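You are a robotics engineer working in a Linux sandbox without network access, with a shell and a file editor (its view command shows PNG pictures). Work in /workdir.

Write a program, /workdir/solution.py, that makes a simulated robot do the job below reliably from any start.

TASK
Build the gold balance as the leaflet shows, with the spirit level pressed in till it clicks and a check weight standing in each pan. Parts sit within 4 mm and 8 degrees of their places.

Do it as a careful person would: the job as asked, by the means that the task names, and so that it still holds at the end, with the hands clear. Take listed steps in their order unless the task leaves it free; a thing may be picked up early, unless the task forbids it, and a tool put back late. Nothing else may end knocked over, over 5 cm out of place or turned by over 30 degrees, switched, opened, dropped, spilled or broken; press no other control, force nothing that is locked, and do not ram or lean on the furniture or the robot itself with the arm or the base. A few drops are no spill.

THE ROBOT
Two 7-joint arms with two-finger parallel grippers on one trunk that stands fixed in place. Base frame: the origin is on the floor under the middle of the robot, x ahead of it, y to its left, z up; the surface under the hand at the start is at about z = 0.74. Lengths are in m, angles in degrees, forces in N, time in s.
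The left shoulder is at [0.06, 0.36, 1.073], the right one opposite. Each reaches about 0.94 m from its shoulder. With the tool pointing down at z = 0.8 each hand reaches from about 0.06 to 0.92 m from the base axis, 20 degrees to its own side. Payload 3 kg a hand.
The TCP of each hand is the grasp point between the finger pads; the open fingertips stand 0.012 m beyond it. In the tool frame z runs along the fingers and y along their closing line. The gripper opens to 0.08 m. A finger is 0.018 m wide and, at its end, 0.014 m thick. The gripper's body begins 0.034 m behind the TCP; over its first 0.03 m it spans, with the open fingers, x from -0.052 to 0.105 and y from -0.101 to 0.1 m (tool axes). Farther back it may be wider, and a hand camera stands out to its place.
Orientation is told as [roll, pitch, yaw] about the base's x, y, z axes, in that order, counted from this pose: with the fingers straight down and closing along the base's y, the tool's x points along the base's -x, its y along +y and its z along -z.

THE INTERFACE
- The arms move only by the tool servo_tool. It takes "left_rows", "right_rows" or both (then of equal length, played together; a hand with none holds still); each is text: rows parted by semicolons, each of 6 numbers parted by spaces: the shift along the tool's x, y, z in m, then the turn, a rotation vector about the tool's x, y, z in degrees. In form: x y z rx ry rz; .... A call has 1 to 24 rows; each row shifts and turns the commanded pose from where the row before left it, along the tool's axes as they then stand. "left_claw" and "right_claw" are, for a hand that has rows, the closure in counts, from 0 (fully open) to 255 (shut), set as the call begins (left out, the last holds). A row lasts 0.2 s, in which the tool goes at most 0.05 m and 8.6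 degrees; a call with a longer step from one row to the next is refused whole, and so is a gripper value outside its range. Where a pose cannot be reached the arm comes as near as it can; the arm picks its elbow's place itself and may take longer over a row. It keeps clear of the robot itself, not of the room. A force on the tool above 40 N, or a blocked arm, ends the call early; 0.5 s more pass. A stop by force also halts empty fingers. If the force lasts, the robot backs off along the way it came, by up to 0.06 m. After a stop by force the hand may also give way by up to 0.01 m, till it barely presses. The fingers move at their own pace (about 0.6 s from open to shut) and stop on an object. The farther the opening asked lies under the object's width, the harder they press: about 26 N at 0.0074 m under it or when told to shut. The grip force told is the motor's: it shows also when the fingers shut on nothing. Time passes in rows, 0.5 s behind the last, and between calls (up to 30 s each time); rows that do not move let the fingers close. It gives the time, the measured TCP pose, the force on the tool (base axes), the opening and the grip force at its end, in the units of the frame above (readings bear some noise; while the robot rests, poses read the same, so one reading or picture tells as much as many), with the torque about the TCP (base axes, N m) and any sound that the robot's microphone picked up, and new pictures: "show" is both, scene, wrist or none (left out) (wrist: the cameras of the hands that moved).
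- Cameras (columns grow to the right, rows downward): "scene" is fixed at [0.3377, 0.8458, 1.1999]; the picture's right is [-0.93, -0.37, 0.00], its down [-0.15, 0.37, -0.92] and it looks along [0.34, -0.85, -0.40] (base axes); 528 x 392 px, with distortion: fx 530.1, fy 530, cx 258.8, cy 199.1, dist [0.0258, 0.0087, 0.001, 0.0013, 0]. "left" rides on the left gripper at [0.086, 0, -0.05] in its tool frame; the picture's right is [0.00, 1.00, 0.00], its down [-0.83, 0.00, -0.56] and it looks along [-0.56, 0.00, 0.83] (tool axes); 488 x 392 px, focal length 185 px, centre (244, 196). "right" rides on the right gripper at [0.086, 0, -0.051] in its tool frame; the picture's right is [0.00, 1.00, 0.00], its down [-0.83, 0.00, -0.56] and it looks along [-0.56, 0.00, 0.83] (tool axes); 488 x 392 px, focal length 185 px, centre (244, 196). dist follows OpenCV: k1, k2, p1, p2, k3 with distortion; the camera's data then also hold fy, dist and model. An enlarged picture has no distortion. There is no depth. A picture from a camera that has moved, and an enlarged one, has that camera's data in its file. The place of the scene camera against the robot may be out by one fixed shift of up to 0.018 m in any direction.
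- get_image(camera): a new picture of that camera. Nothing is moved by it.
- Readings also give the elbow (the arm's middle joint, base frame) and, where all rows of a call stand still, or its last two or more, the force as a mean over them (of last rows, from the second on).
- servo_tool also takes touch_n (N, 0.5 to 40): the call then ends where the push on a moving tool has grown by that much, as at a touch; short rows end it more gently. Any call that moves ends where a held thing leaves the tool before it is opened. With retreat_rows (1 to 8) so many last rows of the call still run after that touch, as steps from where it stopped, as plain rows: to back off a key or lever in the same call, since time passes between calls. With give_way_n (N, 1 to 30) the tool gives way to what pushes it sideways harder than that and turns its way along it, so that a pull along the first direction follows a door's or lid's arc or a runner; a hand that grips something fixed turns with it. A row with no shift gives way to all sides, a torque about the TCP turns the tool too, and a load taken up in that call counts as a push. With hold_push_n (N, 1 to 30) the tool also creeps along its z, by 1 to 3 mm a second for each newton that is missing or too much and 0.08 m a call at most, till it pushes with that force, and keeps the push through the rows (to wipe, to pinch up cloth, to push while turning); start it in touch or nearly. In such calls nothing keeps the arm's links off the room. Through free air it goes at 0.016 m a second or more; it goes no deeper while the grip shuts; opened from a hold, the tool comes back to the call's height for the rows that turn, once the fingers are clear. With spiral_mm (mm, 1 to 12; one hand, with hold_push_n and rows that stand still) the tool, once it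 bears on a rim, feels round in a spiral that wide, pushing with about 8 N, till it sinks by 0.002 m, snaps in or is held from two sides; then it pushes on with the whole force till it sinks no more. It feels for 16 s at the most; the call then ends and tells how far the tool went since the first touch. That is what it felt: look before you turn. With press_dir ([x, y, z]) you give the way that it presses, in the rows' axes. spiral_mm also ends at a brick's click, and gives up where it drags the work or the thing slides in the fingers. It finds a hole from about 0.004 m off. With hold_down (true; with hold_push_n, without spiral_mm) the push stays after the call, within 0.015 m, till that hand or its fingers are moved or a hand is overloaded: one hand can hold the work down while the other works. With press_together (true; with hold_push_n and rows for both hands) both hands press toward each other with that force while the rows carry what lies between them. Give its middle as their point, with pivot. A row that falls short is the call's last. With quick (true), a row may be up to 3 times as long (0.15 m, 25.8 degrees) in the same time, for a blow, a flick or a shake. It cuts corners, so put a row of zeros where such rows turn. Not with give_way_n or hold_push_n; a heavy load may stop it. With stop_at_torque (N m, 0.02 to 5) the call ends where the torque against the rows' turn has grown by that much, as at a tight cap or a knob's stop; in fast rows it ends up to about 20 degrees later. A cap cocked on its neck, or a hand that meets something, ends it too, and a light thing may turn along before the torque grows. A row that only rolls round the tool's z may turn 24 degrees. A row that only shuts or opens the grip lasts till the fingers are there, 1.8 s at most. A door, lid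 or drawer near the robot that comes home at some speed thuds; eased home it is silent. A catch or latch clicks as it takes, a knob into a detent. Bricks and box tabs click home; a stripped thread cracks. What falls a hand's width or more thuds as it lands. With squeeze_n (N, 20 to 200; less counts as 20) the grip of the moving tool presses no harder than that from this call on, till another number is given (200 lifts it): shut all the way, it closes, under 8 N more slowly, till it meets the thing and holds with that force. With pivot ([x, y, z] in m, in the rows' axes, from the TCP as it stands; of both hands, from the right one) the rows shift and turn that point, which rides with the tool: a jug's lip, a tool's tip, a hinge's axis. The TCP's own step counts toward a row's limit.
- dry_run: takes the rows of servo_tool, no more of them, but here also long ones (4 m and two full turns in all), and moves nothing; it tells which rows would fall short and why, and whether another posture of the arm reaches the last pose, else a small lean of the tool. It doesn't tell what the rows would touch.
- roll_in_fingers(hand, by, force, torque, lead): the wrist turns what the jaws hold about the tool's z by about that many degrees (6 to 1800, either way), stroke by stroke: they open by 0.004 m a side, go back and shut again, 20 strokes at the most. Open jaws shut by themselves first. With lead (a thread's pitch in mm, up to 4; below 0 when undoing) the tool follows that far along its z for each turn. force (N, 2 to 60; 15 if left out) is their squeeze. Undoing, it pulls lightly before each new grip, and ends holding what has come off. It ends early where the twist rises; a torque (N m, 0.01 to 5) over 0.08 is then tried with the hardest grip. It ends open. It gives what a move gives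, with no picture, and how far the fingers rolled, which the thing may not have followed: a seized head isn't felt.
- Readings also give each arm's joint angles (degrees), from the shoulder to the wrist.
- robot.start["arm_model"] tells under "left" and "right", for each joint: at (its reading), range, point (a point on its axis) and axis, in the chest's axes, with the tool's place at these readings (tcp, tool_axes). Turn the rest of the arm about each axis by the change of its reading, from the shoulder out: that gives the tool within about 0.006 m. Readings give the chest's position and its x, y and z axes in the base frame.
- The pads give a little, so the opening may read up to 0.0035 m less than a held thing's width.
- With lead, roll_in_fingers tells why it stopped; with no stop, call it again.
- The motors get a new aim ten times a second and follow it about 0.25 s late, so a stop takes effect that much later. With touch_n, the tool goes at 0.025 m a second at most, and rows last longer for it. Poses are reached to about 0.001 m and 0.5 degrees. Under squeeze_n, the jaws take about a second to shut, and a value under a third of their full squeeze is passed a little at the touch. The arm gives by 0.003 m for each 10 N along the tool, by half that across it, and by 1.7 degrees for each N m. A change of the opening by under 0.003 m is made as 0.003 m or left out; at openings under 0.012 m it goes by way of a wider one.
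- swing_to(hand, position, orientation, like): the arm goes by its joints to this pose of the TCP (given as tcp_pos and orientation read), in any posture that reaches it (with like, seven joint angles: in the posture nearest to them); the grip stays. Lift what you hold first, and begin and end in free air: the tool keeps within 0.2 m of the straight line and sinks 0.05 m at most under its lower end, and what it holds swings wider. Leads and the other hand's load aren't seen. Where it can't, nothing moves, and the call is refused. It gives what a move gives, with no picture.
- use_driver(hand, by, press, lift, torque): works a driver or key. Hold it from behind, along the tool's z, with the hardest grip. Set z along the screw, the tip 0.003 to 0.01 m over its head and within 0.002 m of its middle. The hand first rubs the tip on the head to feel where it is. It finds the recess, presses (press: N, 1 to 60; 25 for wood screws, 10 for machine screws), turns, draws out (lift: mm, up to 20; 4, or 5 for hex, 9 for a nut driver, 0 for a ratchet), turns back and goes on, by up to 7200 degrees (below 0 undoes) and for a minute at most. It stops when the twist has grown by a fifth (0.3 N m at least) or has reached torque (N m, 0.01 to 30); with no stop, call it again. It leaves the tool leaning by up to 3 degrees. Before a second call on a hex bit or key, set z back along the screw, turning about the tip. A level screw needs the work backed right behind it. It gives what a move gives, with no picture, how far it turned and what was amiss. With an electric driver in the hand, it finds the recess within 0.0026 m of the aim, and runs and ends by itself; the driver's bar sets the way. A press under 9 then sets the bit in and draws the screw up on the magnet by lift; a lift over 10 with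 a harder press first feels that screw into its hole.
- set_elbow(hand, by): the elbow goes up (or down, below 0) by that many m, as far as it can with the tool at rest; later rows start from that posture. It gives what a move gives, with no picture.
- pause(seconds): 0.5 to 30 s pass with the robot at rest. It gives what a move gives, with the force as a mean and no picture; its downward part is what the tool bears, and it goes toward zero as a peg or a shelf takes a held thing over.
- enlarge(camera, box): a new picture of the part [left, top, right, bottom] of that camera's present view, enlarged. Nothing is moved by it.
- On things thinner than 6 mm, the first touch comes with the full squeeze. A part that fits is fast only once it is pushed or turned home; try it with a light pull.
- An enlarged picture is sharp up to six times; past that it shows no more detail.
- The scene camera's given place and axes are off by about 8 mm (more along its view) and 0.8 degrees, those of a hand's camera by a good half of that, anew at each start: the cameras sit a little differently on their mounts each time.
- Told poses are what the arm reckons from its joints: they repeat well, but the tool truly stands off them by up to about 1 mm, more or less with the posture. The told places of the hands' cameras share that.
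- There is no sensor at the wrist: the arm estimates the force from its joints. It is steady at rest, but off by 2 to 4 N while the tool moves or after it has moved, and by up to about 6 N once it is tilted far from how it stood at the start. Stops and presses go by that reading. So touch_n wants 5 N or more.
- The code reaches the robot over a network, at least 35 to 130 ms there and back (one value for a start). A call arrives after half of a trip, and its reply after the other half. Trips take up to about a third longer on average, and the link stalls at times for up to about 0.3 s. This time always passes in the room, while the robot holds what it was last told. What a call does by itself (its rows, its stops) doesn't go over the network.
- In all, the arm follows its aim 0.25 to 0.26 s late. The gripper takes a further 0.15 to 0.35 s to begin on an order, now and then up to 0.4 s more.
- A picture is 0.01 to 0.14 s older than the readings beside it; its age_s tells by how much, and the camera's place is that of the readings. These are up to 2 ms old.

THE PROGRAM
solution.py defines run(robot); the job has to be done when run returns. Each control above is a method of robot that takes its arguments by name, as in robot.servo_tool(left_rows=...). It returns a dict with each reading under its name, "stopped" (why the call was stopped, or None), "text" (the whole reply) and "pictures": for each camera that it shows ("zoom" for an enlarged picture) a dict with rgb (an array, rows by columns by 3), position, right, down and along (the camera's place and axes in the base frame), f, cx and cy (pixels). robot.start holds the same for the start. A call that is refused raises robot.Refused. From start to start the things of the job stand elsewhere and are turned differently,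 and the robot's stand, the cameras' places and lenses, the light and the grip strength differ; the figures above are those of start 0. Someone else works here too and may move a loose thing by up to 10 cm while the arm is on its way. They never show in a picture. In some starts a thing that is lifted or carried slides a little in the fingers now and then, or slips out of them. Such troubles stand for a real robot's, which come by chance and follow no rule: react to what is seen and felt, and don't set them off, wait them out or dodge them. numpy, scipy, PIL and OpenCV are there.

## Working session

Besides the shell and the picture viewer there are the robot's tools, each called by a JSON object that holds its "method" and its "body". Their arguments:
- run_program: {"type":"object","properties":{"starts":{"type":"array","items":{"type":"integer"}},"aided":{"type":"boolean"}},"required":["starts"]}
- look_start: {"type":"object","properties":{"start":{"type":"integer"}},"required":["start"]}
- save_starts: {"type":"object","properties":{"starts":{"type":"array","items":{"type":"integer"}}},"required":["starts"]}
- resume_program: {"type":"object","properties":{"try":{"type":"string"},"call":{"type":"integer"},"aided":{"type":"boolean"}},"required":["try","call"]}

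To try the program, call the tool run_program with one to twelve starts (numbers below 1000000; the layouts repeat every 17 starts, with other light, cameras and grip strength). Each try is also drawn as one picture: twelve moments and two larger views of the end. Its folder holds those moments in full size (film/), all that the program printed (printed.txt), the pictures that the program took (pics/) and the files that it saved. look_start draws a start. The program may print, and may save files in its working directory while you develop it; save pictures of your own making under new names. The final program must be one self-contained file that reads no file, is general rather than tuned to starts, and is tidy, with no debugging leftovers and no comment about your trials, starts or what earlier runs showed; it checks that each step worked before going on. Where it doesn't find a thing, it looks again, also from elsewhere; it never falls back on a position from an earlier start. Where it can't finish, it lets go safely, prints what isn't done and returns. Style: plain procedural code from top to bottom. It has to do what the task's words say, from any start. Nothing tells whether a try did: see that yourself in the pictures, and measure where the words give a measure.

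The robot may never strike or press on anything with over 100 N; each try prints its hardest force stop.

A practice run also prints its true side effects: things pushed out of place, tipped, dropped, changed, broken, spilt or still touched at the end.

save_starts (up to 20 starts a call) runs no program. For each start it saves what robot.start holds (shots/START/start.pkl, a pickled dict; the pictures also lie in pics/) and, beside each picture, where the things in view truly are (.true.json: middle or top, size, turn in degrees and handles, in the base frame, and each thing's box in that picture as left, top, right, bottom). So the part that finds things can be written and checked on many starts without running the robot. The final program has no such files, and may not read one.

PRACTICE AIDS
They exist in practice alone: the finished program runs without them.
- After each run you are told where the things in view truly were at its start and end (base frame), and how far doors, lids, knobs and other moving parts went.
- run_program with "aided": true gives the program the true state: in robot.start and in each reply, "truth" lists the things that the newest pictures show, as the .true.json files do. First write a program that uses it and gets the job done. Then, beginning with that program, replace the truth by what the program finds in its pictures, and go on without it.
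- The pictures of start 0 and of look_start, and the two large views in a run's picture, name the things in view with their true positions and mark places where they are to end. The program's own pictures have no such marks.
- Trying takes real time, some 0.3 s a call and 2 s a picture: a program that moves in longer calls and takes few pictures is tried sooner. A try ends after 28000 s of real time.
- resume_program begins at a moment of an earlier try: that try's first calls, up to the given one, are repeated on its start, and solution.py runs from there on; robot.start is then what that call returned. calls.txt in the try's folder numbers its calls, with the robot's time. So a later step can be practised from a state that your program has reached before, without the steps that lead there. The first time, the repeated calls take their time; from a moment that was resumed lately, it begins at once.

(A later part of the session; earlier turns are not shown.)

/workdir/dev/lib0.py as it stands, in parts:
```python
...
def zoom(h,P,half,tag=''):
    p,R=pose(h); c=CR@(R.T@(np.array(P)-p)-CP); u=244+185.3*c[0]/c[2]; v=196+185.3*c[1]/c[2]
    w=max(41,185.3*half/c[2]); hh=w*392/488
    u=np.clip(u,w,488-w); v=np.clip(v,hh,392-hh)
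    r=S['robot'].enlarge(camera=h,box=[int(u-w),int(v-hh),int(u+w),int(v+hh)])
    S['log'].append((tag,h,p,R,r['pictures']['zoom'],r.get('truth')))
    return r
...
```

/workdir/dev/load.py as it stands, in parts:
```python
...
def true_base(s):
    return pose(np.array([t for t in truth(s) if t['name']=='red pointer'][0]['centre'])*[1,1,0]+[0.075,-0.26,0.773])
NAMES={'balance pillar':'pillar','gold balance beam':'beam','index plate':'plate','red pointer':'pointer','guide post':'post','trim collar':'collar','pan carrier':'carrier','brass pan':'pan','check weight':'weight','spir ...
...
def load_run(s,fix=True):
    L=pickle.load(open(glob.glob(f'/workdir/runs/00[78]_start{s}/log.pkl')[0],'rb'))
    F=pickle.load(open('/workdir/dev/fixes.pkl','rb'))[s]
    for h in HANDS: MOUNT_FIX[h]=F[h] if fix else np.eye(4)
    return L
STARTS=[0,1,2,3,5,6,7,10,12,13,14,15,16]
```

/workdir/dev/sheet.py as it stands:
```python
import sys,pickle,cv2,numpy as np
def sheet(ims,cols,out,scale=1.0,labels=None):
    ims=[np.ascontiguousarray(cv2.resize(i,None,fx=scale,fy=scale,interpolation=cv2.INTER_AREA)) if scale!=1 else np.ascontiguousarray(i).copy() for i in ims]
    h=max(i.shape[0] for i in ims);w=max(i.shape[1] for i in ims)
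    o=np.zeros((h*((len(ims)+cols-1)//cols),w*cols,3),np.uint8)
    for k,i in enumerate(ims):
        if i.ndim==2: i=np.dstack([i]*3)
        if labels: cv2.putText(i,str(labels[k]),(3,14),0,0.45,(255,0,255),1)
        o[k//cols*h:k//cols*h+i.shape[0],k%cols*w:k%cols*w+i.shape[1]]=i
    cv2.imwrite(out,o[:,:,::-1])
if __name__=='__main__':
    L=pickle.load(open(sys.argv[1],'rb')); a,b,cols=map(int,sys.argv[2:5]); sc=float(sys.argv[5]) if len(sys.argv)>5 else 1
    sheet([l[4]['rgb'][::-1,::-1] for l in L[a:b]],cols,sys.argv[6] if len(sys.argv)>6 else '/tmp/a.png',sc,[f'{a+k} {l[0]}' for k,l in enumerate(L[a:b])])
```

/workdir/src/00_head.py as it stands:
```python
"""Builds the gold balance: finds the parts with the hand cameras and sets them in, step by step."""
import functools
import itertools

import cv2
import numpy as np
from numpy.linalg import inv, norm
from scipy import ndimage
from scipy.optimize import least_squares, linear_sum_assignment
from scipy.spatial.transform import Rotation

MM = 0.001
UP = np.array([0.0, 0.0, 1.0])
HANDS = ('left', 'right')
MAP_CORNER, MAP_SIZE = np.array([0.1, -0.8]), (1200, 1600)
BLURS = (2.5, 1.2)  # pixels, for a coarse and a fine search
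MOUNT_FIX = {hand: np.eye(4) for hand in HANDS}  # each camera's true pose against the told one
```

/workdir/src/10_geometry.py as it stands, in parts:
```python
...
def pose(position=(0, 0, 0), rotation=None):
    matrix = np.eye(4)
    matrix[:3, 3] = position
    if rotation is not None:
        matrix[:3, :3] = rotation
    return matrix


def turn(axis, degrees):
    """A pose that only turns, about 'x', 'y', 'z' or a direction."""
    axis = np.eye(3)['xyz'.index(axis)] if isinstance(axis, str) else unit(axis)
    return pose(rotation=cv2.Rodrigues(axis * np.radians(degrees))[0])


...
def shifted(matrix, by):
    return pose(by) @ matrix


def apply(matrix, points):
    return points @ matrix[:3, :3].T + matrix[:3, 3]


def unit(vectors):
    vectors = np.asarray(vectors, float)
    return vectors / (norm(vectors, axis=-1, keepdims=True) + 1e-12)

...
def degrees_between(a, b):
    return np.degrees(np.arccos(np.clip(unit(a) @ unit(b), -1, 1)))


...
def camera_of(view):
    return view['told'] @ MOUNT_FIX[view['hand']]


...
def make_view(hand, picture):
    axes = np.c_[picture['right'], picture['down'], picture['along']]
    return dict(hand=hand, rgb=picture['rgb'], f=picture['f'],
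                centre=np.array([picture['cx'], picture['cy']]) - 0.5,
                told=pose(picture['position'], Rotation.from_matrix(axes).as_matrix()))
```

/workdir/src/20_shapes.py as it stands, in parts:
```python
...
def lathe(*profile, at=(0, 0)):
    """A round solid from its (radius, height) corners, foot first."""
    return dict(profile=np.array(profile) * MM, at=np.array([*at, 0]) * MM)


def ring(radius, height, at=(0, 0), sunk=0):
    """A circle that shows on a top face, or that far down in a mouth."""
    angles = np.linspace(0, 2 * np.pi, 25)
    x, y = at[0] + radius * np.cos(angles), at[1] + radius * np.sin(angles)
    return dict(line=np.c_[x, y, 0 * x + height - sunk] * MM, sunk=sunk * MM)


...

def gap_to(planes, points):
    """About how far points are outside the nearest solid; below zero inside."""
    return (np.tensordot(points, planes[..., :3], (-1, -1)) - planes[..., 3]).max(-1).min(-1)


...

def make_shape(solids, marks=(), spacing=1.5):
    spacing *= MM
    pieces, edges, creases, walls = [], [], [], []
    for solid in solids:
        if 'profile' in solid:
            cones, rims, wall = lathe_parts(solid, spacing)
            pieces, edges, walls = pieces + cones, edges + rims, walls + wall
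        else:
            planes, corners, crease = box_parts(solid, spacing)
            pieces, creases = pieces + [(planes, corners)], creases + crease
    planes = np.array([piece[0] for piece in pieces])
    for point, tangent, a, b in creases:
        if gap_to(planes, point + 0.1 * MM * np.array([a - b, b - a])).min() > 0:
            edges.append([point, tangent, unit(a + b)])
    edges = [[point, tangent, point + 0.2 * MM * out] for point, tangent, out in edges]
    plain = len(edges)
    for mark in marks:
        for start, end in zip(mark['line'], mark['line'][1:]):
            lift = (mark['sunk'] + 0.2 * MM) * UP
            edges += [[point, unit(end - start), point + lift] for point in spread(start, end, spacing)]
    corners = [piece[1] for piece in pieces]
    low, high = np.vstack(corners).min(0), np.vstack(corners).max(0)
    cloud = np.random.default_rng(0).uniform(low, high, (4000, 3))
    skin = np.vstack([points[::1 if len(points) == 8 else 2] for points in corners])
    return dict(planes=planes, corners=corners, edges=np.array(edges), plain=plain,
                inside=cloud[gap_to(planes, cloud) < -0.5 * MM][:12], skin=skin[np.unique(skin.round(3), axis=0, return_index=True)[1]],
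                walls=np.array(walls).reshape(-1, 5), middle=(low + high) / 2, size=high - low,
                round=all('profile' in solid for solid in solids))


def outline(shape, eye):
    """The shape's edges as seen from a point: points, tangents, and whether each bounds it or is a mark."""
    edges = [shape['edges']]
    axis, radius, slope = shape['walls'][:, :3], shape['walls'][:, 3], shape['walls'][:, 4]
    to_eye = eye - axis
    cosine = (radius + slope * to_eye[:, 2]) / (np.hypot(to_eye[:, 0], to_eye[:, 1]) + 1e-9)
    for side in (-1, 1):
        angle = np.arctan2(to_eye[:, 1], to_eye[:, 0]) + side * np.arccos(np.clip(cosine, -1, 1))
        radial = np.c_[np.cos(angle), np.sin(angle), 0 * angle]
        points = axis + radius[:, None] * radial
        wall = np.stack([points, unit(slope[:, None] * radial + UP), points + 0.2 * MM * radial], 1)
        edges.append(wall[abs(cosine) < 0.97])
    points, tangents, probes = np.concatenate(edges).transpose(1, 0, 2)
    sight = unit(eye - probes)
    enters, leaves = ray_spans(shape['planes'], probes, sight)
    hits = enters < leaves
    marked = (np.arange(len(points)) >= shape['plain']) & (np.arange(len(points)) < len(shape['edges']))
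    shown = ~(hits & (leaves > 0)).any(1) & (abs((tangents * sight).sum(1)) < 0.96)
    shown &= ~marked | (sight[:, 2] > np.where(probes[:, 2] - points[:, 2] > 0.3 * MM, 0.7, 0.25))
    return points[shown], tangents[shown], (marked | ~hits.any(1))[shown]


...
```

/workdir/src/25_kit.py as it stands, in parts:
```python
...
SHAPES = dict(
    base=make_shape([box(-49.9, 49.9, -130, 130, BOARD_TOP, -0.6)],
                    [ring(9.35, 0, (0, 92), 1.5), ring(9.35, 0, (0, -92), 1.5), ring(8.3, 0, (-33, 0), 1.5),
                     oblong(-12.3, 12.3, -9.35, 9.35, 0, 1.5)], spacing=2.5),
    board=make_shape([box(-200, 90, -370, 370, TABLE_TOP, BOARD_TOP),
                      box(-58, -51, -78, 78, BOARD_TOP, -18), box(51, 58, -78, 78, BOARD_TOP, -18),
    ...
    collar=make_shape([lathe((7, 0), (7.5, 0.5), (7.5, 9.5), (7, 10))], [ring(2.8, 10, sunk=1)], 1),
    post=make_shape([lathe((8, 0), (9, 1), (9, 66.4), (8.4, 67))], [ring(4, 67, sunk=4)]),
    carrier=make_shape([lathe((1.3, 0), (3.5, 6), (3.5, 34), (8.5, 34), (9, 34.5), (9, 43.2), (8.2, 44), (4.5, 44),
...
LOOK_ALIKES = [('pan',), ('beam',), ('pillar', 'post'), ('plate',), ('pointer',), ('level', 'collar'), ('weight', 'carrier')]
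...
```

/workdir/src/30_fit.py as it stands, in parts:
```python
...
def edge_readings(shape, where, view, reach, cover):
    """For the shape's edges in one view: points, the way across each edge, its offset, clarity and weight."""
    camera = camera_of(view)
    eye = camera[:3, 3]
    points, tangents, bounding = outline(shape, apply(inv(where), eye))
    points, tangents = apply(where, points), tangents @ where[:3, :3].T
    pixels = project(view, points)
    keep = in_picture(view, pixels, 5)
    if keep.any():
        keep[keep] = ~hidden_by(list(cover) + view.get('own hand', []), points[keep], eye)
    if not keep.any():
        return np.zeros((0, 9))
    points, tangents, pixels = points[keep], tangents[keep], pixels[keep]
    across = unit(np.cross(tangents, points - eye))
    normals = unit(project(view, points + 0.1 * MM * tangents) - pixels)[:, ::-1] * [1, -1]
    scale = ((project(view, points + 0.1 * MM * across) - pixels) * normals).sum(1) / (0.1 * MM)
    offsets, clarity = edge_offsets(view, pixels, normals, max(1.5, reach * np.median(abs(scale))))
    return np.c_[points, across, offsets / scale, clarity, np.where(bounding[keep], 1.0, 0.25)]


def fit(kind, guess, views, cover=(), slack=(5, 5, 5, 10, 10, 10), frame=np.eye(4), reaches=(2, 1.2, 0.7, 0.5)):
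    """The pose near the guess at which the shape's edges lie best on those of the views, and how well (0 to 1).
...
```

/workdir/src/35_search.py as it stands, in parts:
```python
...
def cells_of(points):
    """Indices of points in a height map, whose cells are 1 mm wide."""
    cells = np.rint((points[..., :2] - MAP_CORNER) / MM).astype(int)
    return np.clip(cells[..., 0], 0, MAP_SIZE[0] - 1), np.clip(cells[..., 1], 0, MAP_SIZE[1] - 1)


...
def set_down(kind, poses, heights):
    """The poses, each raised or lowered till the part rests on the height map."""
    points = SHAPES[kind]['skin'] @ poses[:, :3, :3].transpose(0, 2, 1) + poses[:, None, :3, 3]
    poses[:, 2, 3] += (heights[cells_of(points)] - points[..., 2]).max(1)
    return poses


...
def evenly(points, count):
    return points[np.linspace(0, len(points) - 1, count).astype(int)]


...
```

```bash
cd /workdir; python - <<'E'
p='/workdir/src/25_kit.py'; s=open(p).read()
s=s.replace("post=make_shape([lathe((8, 0), (9, 1), (9, 66.4), (8.4, 67))], [ring(4, 67, sunk=4)]),","post=make_shape([lathe((8, 0), (9, 1), (9, 40), (8.9, 40), (9, 41), (9, 66.4), (8.4, 67))], [ring(4, 67, sunk=4)]),")
open(p,'w').write(s)
p='/workdir/src/30_fit.py'; s=open(p).read()
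s=s.replace("np.c_[points, across, offsets / scale, clarity","np.c_[points, across, offsets * scale / (scale ** 2 + 1), clarity")
open(p,'w').write(s)
E
cat > dev/t10.py <<'E'
exec(open('/workdir/dev/load.py').read())
kinds=sys.argv[1].split(',')
def flipped(k,p): m=SHAPES[k]['middle']; return p@pose(m)@turn('y',180)@pose(-m)
for s in STARTS:
    L=load_run(s); B=true_base(s); F=pickle.load(open(f'/tmp/found{s}.pkl','rb')); out=[]
    for i in range(40,len(L),3):
        t=L[i][5]; k=NAMES[t['name']]
        if k not in kinds: continue
        V=[make_view(l[1],l[4]) for l in L[i:i+3]]
        f=min([f for f in F if f[0]==k],key=lambda f:norm(apply(f[1],SHAPES[k]['middle'])-t['centre']))
        cover=[('base',B),('board',B)]+[(g[0],g[1]) for g in F if g is not f]
        r=[]
        for g in (f[1],flipped(k,f[1])):
            P,q=fit(k,g,V,cover,slack=(5,5,5,15,15,15),reaches=(3,2,1.2,0.7,0.5)); d=(apply(P,SHAPES[k]['middle'])-t['centre'])*1000
            r.append(f"q{q:.2f} d{norm(d):.1f} t{degrees_between(P[:3,2],UP):.0f}/{t['tilt']} az{np.degrees(np.arctan2(P[1,2],P[0,2])):.0f}")
        for o in [g for G in LOOK_ALIKES if k in G for g in G if g!=k]:
            P,q=fit(o,f[1]@pose(SHAPES[k]['middle']-SHAPES[o]['middle']),V,cover,slack=(5,5,5,15,15,15),reaches=(3,2,1.2,0.7,0.5)); r.append(f'{o} {q:.2f}')
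        print(s,k,' | '.join(r),flush=True)
E
OMP_NUM_THREADS=1 python dev/t10.py post,level > /tmp/o1 & OMP_NUM_THREADS=1 python dev/t10.py carrier,weight; wait; cat /tmp/o1
```

```text
0 post q0.67 d0.5 t0/0 az-124 | q0.68 d0.3 t180/0 az54 | pillar 0.16
0 level q0.65 d0.7 t0/0 az-79 | q0.61 d0.6 t179/0 az38 | collar 0.63Traceback (most recent call last):
  File "/workdir/dev/t10.py", line 7, in <module>
    t=L[i][5]; k=NAMES[t['name']]
                 ~~~~~^^^^^^^^^^^
KeyError: 'h_post'
Traceback (most recent call last):
  File "/workdir/dev/t10.py", line 7, in <module>
    t=L[i][5]; k=NAMES[t['name']]
                 ~~~~~^^^^^^^^^^^
KeyError: 'h_post'
```

```bash
cd /workdir; sed -i "s/k=NAMES\[t\['name'\]\]/k=NAMES.get(t['name'])/" dev/t10.py
OMP_NUM_THREADS=1 python dev/t10.py post,level > /tmp/o1 & OMP_NUM_THREADS=1 python dev/t10.py carrier,weight; wait; cat /tmp/o1
```

```text
0 carrier q0.58 d1.3 t99/99 az44 | q0.23 d1.1 t78/99 az-130 | weight 0.22
0 carrier q0.51 d0.8 t69/69 az-175 | q0.21 d1.6 t121/69 az5 | weight 0.21
0 weight q0.55 d0.8 t2/0 az-131 | q0.41 d4.1 t179/0 az-72 | carrier 0.41
0 weight q0.48 d0.8 t1/0 az-55 | q0.38 d4.1 t179/0 az-163 | carrier 0.30
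1 weight q0.49 d0.7 t1/0 az-34 | q0.38 d3.7 t178/0 az164 | carrier 0.31
1 carrier q0.56 d1.7 t63/63 az-178 | q0.21 d3.8 t118/63 az7 | weight 0.26
1 weight q0.52 d1.6 t0/0 az-90 | q0.41 d3.7 t178/0 az100 | carrier 0.27
1 carrier q0.53 d0.9 t81/80 az-80 | q0.21 d4.2 t87/80 az107 | weight 0.23
2 weight q0.57 d0.9 t90/90 az180 | q0.44 d1.7 t90/90 az3 | carrier 0.32
2 carrier q0.68 d1.0 t0/0 az10 | q0.18 d1.6 t175/0 az130 | weight 0.23
2 carrier q0.57 d0.9 t79/80 az-80 | q0.25 d1.2 t104/80 az99 | weight 0.22
2 weight q0.57 d0.7 t2/0 az-103 | q0.44 d3.4 t178/0 az154 | carrier 0.30
3 weight q0.44 d2.3 t5/0 az-162 | q0.34 d6.2 t155/0 az-27 | carrier 0.28
3 weight q0.62 d1.7 t1/0 az-149 | q0.51 d4.4 t179/0 az-146 | carrier 0.34
3 carrier q0.61 d1.6 t0/0 az-50 | q0.29 d3.4 t178/0 az170 | weight 0.31
3 carrier q0.67 d1.6 t0/0 az-31 | q0.27 d3.8 t178/0 az23 | weight 0.31
5 weight q0.62 d1.3 t0/0 az-61 | q0.46 d3.2 t178/0 az-171 | carrier 0.33
5 weight q0.48 d1.4 t2/0 az138 | q0.42 d3.7 t177/0 az-56 | carrier 0.27
5 carrier q0.60 d1.4 t0/0 az23 | q0.22 d7.2 t174/0 az-100 | weight 0.31
5 carrier q0.57 d2.0 t79/80 az100 | q0.26 d1.4 t110/80 az-77 | weight 0.24
6 carrier q0.57 d0.2 t65/65 az-180 | q0.22 d0.5 t124/65 az0 | weight 0.23
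6 weight q0.48 d0.8 t1/0 az-22 | q0.39 d3.8 t178/0 az179 | carrier 0.35
6 carrier q0.46 d1.0 t78/80 az80 | q0.26 d1.1 t107/80 az-107 | weight 0.21
6 weight q0.53 d0.4 t90/90 az-179 | q0.43 d1.1 t91/90 az-2 | carrier 0.29
7 carrier q0.60 d1.1 t80/80 az-79 | q0.29 d0.9 t108/80 az96 | weight 0.21
7 carrier q0.61 d0.9 t75/74 az137 | q0.26 d0.9 t112/74 az-39 | weight 0.22
7 weight q0.50 d0.6 t1/0 az10 | q0.40 d2.7 t178/0 az54 | carrier 0.27
7 weight q0.50 d0.7 t1/0 az-88 | q0.40 d3.9 t178/0 az119 | carrier 0.33
10 weight q0.54 d0.8 t1/0 az19 | q0.42 d3.1 t178/0 az-128 | carrier 0.28
10 carrier q0.57 d0.6 t80/80 az82 | q0.25 d1.8 t98/80 az-107 | weight 0.20
10 carrier q0.55 d1.0 t80/80 az-97 | q0.25 d2.5 t106/80 az78 | weight 0.19
10 weight q0.51 d1.1 t1/0 az-49 | q0.42 d2.8 t178/0 az-134 | carrier 0.37
12 carrier q0.63 d1.1 t100/100 az43 | q0.25 d3.2 t87/100 az-136 | weight 0.28
12 weight q0.55 d1.6 t1/0 az-173 | q0.45 d4.3 t178/0 az164 | carrier 0.38
12 carrier q0.00 d158.6 t101/63 az100 | q0.00 d158.6 t79/63 az-80 | weight 0.00
12 weight q0.50 d2.2 t1/0 az-91 | q0.39 d4.0 t178/0 az110 | carrier 0.36
13 weight q0.59 d1.2 t1/0 az5 | q0.48 d3.8 t178/0 az150 | carrier 0.34
13 weight q0.53 d1.4 t1/0 az-54 | q0.42 d4.4 t178/0 az-146 | carrier 0.25
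13 carrier q0.56 d1.4 t76/76 az158 | q0.23 d2.4 t109/76 az-22 | weight 0.24
13 carrier q0.51 d1.0 t80/80 az-54 | q0.28 d0.1 t110/80 az121 | weight 0.22
14 weight q0.52 d1.1 t1/0 az48 | q0.43 d3.1 t179/0 az-173 | carrier 0.34
14 carrier q0.56 d1.5 t69/69 az178 | q0.20 d2.2 t111/69 az-6 | weight 0.19
14 carrier q0.56 d1.1 t63/63 az151 | q0.22 d0.9 t125/63 az-27 | weight 0.24
14 weight q0.57 d1.1 t1/0 az27 | q0.47 d2.8 t178/0 az-127 | carrier 0.36
15 weight q0.51 d0.7 t1/0 az-42 | q0.44 d3.2 t178/0 az166 | carrier 0.30
15 carrier q0.56 d0.3 t80/80 az122 | q0.21 d1.4 t93/80 az-57 | weight 0.22
15 carrier q0.55 d0.1 t106/106 az20 | q0.21 d1.8 t71/106 az-162 | weight 0.21
15 weight q0.48 d1.4 t1/0 az-34 | q0.37 d3.5 t179/0 az-164 | carrier 0.30
16 weight q0.54 d1.1 t2/0 az142 | q0.42 d3.0 t179/0 az135 | carrier 0.39
16 weight q0.48 d5.0 t22/0 az-149 | q0.45 d6.9 t156/0 az28 | carrier 0.35
16 carrier q0.66 d1.3 t79/79 az75 | q0.27 d1.6 t106/79 az-106 | weight 0.27
16 carrier q0.64 d1.3 t80/80 az98 | q0.29 d2.0 t106/80 az-79 | weight 0.21
0 post q0.67 d0.5 t0/0 az-124 | q0.68 d0.3 t180/0 az54 | pillar 0.16
0 level q0.65 d0.7 t0/0 az-79 | q0.61 d0.6 t179/0 az38 | collar 0.63
0 post q0.70 d0.4 t90/90 az-179 | q0.68 d0.5 t90/90 az1 | pillar 0.23
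1 post q0.72 d1.0 t90/90 az92 | q0.68 d1.0 t90/90 az-88 | pillar 0.20
1 level q0.42 d2.5 t105/90 az179 | q0.43 d2.7 t75/90 az-1 | collar 0.48
2 level q0.44 d2.1 t82/90 az4 | q0.43 d2.1 t96/90 az-175 | collar 0.40
3 post q0.69 d1.2 t90/90 az87 | q0.65 d1.3 t90/90 az-93 | pillar 0.21
3 level q0.74 d1.9 t1/0 az-54 | q0.70 d1.6 t179/0 az85 | collar 0.58
5 level q0.67 d1.1 t0/0 az-3 | q0.64 d1.0 t179/0 az-180 | collar 0.60
6 level q0.62 d0.6 t86/90 az1 | q0.58 d0.7 t94/90 az-179 | collar 0.42
7 level q0.70 d1.0 t0/0 az23 | q0.66 d1.0 t179/0 az-51 | collar 0.65
10 level q0.71 d0.4 t89/90 az178 | q0.69 d0.4 t91/90 az-2 | collar 0.50
12 level q0.68 d1.7 t0/0 az2 | q0.65 d1.4 t179/0 az118 | collar 0.58
13 level q0.66 d0.8 t1/0 az-60 | q0.62 d0.8 t178/0 az127 | collar 0.55
14 post q0.68 d0.7 t90/90 az2 | q0.64 d0.8 t90/90 az-178 | pillar 0.22
14 level q0.72 d0.7 t1/0 az-35 | q0.68 d0.6 t180/0 az29 | collar 0.56
15 level q0.57 d1.0 t1/0 az-22 | q0.54 d0.9 t180/0 az-89 | collar 0.48
16 level q0.65 d1.0 t1/0 az5 | q0.62 d0.9 t179/0 az-178 | collar 0.63
```

```bash
cd /workdir; python - <<'E'
p='/workdir/src/00_head.py'; s=open(p).read()
a=s.index("MM = 0.001")
s=s[:a]+'''MM = 0.001
UP = np.array([0.0, 0.0, 1.0])
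HANDS = ('left', 'right')
SIDE = dict(left=1, right=-1)
SHOULDER = {hand: np.array([0.06, 0.36 * SIDE[hand], 1.073]) for hand in HANDS}
TABLE_ABOUT = 0.74
MAP_CORNER, MAP_SIZE = np.array([0.1, -0.8]), (1200, 1600)  # height maps, in cells of 1 mm
BLURS = (2.5, 1.2)  # pixels, for a coarse and a fine search

READINGS = {}  # the robot's newest readings
AIM = {}  # the pose that each hand was last sent to
LENS = {}  # each hand camera's told mount on the tool, focal length and centre
MOUNT_FIX = {hand: np.eye(4) for hand in HANDS}  # each camera's true pose against the told one
ARM_FIX = {hand: np.zeros(3) for hand in HANDS}  # the shift that makes both arms agree on where the base is
FIXTURES = {}  # the poses of the base, the board and the leaflet
LOOSE = []  # the parts that are not yet set in, each a dict with its kind and pose
SEATED = {}  # the parts that are, by the name of their seat


'''
open(p,'w').write(s)

p='/workdir/src/10_geometry.py'; s=open(p).read()
s=s.replace("    return view['told'] @ MOUNT_FIX[view['hand']]","    return shifted(view['told'] @ MOUNT_FIX[view['hand']], ARM_FIX[view['hand']])")
s=s.replace('''def apply(matrix, points):
    return points @ matrix[:3, :3].T + matrix[:3, 3]
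''','''def apply(matrix, points):
    return points @ matrix[:3, :3].T + matrix[:3, 3]


def apply_each(matrices, points):
    return points @ matrices[:, :3, :3].transpose(0, 2, 1) + matrices[:, None, :3, 3]
''')
s=s.rstrip()+'''


def shrunk(view, times):
    rgb = cv2.resize(view['rgb'], None, fx=1 / times, fy=1 / times, interpolation=cv2.INTER_AREA)
    return dict(view, rgb=rgb, f=view['f'] / times, centre=(view['centre'] + 0.5) / times - 0.5)


'''
open(p,'w').write(s)

p='/workdir/src/20_shapes.py'; s=open(p).read()
s=s.replace('''def gap_to(planes''','''def grid(low, high, spacing):
    """Points that fill a box, with its corners."""
    counts = np.ceil((np.array(high) - low) / spacing - 1e-6).astype(int) + 1
    return np.array(list(itertools.product(*map(np.linspace, low, high, counts))))


def skin_of(solid, spacing):
    """Points all over a solid's surface."""
    if 'profile' not in solid:
        points = grid(solid['low'], solid['high'], spacing)
        return apply(solid['frame'], points[((points == solid['low']) | (points == solid['high'])).any(1)])
    profile, points = np.r_[[[0, solid['profile'][0, 1]]], solid['profile']], []
    for start, end in zip(profile, profile[1:]):
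        for r, z in np.linspace(end, start, int(norm(end - start) / spacing) + 1, endpoint=False):
            angles = np.linspace(0, 2 * np.pi, max(8, int(2 * np.pi * r / spacing)), endpoint=False)
            points.append(np.c_[r * np.cos(angles), r * np.sin(angles), 0 * angles + z] + solid['at'])
    return np.vstack(points)


def gap_to(planes''')
s=s.replace("def make_shape(solids, marks=(), spacing=1.5):\n","def make_shape(solids, marks=(), spacing=1.5, skin=8):\n")
a=s.index("    skin = np.vstack([points[::1"); b=s.index("def outline")
s=s[:a]+'''    return dict(planes=planes, corners=corners, edges=np.array(edges), plain=plain,
                walls=np.array(walls).reshape(-1, 5), inside=cloud[gap_to(planes, cloud) < -0.5 * MM][:12],
                skin=np.vstack([skin_of(solid, skin * MM) for solid in solids]),
                middle=(low + high) / 2, size=high - low, round=all('profile' in solid for solid in solids))


'''+s[b:]
open(p,'w').write(s)

p='/workdir/src/35_search.py'; s=open(p).read()
s=s.replace("points = SHAPES[kind]['skin'] @ poses[:, :3, :3].transpose(0, 2, 1) + poses[:, None, :3, 3]","points = apply_each(poses, evenly(SHAPES[kind]['skin'], 100))")
s=s.replace("    poses[:, 2, 3] += (heights[cells_of(points)] - points[..., 2]).max(1)\n","    poses[:, 2, 3] += (heights[cells_of(points)] - points[..., 2]).max(1)\n")
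open(p,'w').write(s)
E
cat src/25_kit.py | sed -n 1,200p | tail -22; python - <<'E'
exec(open('/workdir/dev/load.py').read())
for k,v in SHAPES.items(): print(k,len(v['skin']),len(v['edges']))
import pickle
st=pickle.load(open('/workdir/shots/0/start.pkl','rb')); print(st.keys()); print(st['text'][:1500])
E
```

```text
                       box(12, 23.8, -10.3, 10.3, 56, 76)], [oblong(15.9, 19.9, -7.3, 7.3, 76, 2)]),
    beam=make_shape([box(-5.5, 5.5, -82, 82, 0, 14), box(-9.7, 9.7, 82, 102, 0, 14), box(-9.7, 9.7, -102, -82, 0, 14),
                     box(-12.6, -5.5, -2.3, 2.3, 7.6, 12), box(5.5, 12.6, -2.3, 2.3, 7.6, 12),
                     lathe((2.5, 14), (2.5, 21), (1.5, 22), at=(0, 46)),
                     lathe((2.5, 14), (2.5, 21), (1.5, 22), at=(0, -46))],
                    [ring(5.6, 14, (0, 92)), ring(5.6, 14, (0, -92)), ring(3.7, 14)], 2),
    hand=make_shape([box(-20, 20, -103, 103, -105, -34), box(-53, -20, -18, 18, -82, -44),
                     tipped(box(-13, 13, -13, 13, -26, 0), pose((86 * MM, 0, -50 * MM)) @ turn('y', -34)),
                     lathe((45, -260), (45, -105))], spacing=4),
    finger=make_shape([box(-9, 9, 0, 14, -8, 12), tipped(box(-10, 10, 0, 7, -27, 0), pose((0, 7 * MM, -6 * MM)) @ turn('x', 33)),
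                       box(-10.5, 10.5, 10, 26, -34, -24)]),
)
MATERIAL = dict(leaflet='grey', level='brass', collar='brass', post='brass', carrier='steel', weight='steel',
                pan='brass', pointer='red', plate='brass', pillar='brass', beam='black')
LOOK_ALIKES = [('pan',), ('beam',), ('pillar', 'post'), ('plate',), ('pointer',), ('level', 'collar'), ('weight', 'carrier')]
UPRIGHT, LYING, INVERTED = np.eye(4), turn('y', 90), turn('y', 180)
RESTS = dict(leaflet=[turn('y', -62)], level=[UPRIGHT, LYING], collar=[UPRIGHT, LYING], post=[UPRIGHT, LYING], weight=[UPRIGHT, LYING],
             carrier=[UPRIGHT, turn('y', 78), turn('y', 100)], pan=[UPRIGHT, turn('y', 25), INVERTED],
             pointer=[turn('y', 70), turn('y', 97)], plate=[LYING], beam=[UPRIGHT],
             pillar=[UPRIGHT, turn('x', 90), turn('x', -90), turn('y', -90)])


base 1136 718
board 8320 1690
leaflet 4212 676
level 40 210
collar 40 204
post 120 240
carrier 112 294
weight 88 304
pan 121 384
pointer 104 133
plate 112 328
pillar 268 574
beam 330 688
hand 1893 562
finger 118 317
dict_keys(['stopped', 'text', 't', 'left_tcp_pos', 'left_orientation', 'left_ft_force', 'left_moment', 'left_grip_width', 'left_gripper_force', 'left_joint angles', 'left_elbow', 'right_tcp_pos', 'right_orientation', 'right_ft_force', 'right_moment', 'right_grip_width', 'right_gripper_force', 'right_joint angles', 'right_elbow', 'chest position', 'chest axes', 'pictures', 'arm_model'])
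t: 0.0
left_tcp_pos: [0.5378, 0.3469, 1.1003]
left_orientation: [0.0, 0.0, 0.1]
left_ft_force: [0.0, 0.0, 0.0]
left_moment: [0.0, 0.0, 0.0]
left_grip_width: 0.08
left_gripper_force: 0.1
left_joint angles: [0.6, -13.2, 1.0, 128.9, 0.3, 64.3, 1.4]
left_elbow: [0.0681, 0.359, 1.399]
right_tcp_pos: [0.6603, -0.1687, 1.0416]
right_orientation: [0.0, -0.1, 0.1]
right_ft_force: [0.0, 0.0, 0.0]
right_moment: [0.0, 0.0, 0.0]
right_grip_width: 0.08
right_gripper_force: 0.0
right_joint angles: [13.5, 15.5, 4.6, 102.5, -1.4, 62.0, 18.5]
right_elbow: [0.218, -0.3149, 1.3559]
chest position: [0.0003, -0.0001, 1.073]
chest axes: [[1.0, 0.0004, 0.0], [-0.0004, 1.0, 0.0], [0.0, 0.0, 1.0]]
```

```bash
cd /workdir; ls runs/002_start0/pics runs/003_start0/pics | grep png | tr '\n' ' '; python - <<'E'
import glob,cv2,sys
sys.path.insert(0,'dev')
from sheet import sheet
fs=sorted(glob.glob('runs/002_start0/pics/*zoom.png'))[:16]
sheet([cv2.imread(f)[::-1,::-1,::-1] for f in fs],4,'/tmp/a.png',1.0,[f[-12:] for f in fs])
E
```

```text
000_left.png 000_right.png 000_scene.png 001_zoom.png 002_zoom.png 003_zoom.png 004_zoom.png 005_zoom.png 006_zoom.png 007_zoom.png 008_zoom.png 009_zoom.png 010_zoom.png 000_left.png 000_right.png 000_scene.png 003_right.png 004_zoom.png 005_zoom.png 006_zoom.png 007_zoom.png 008_zoom.png 009_zoom.png 010_zoom.png 011_zoom.png 012_zoom.png 
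```

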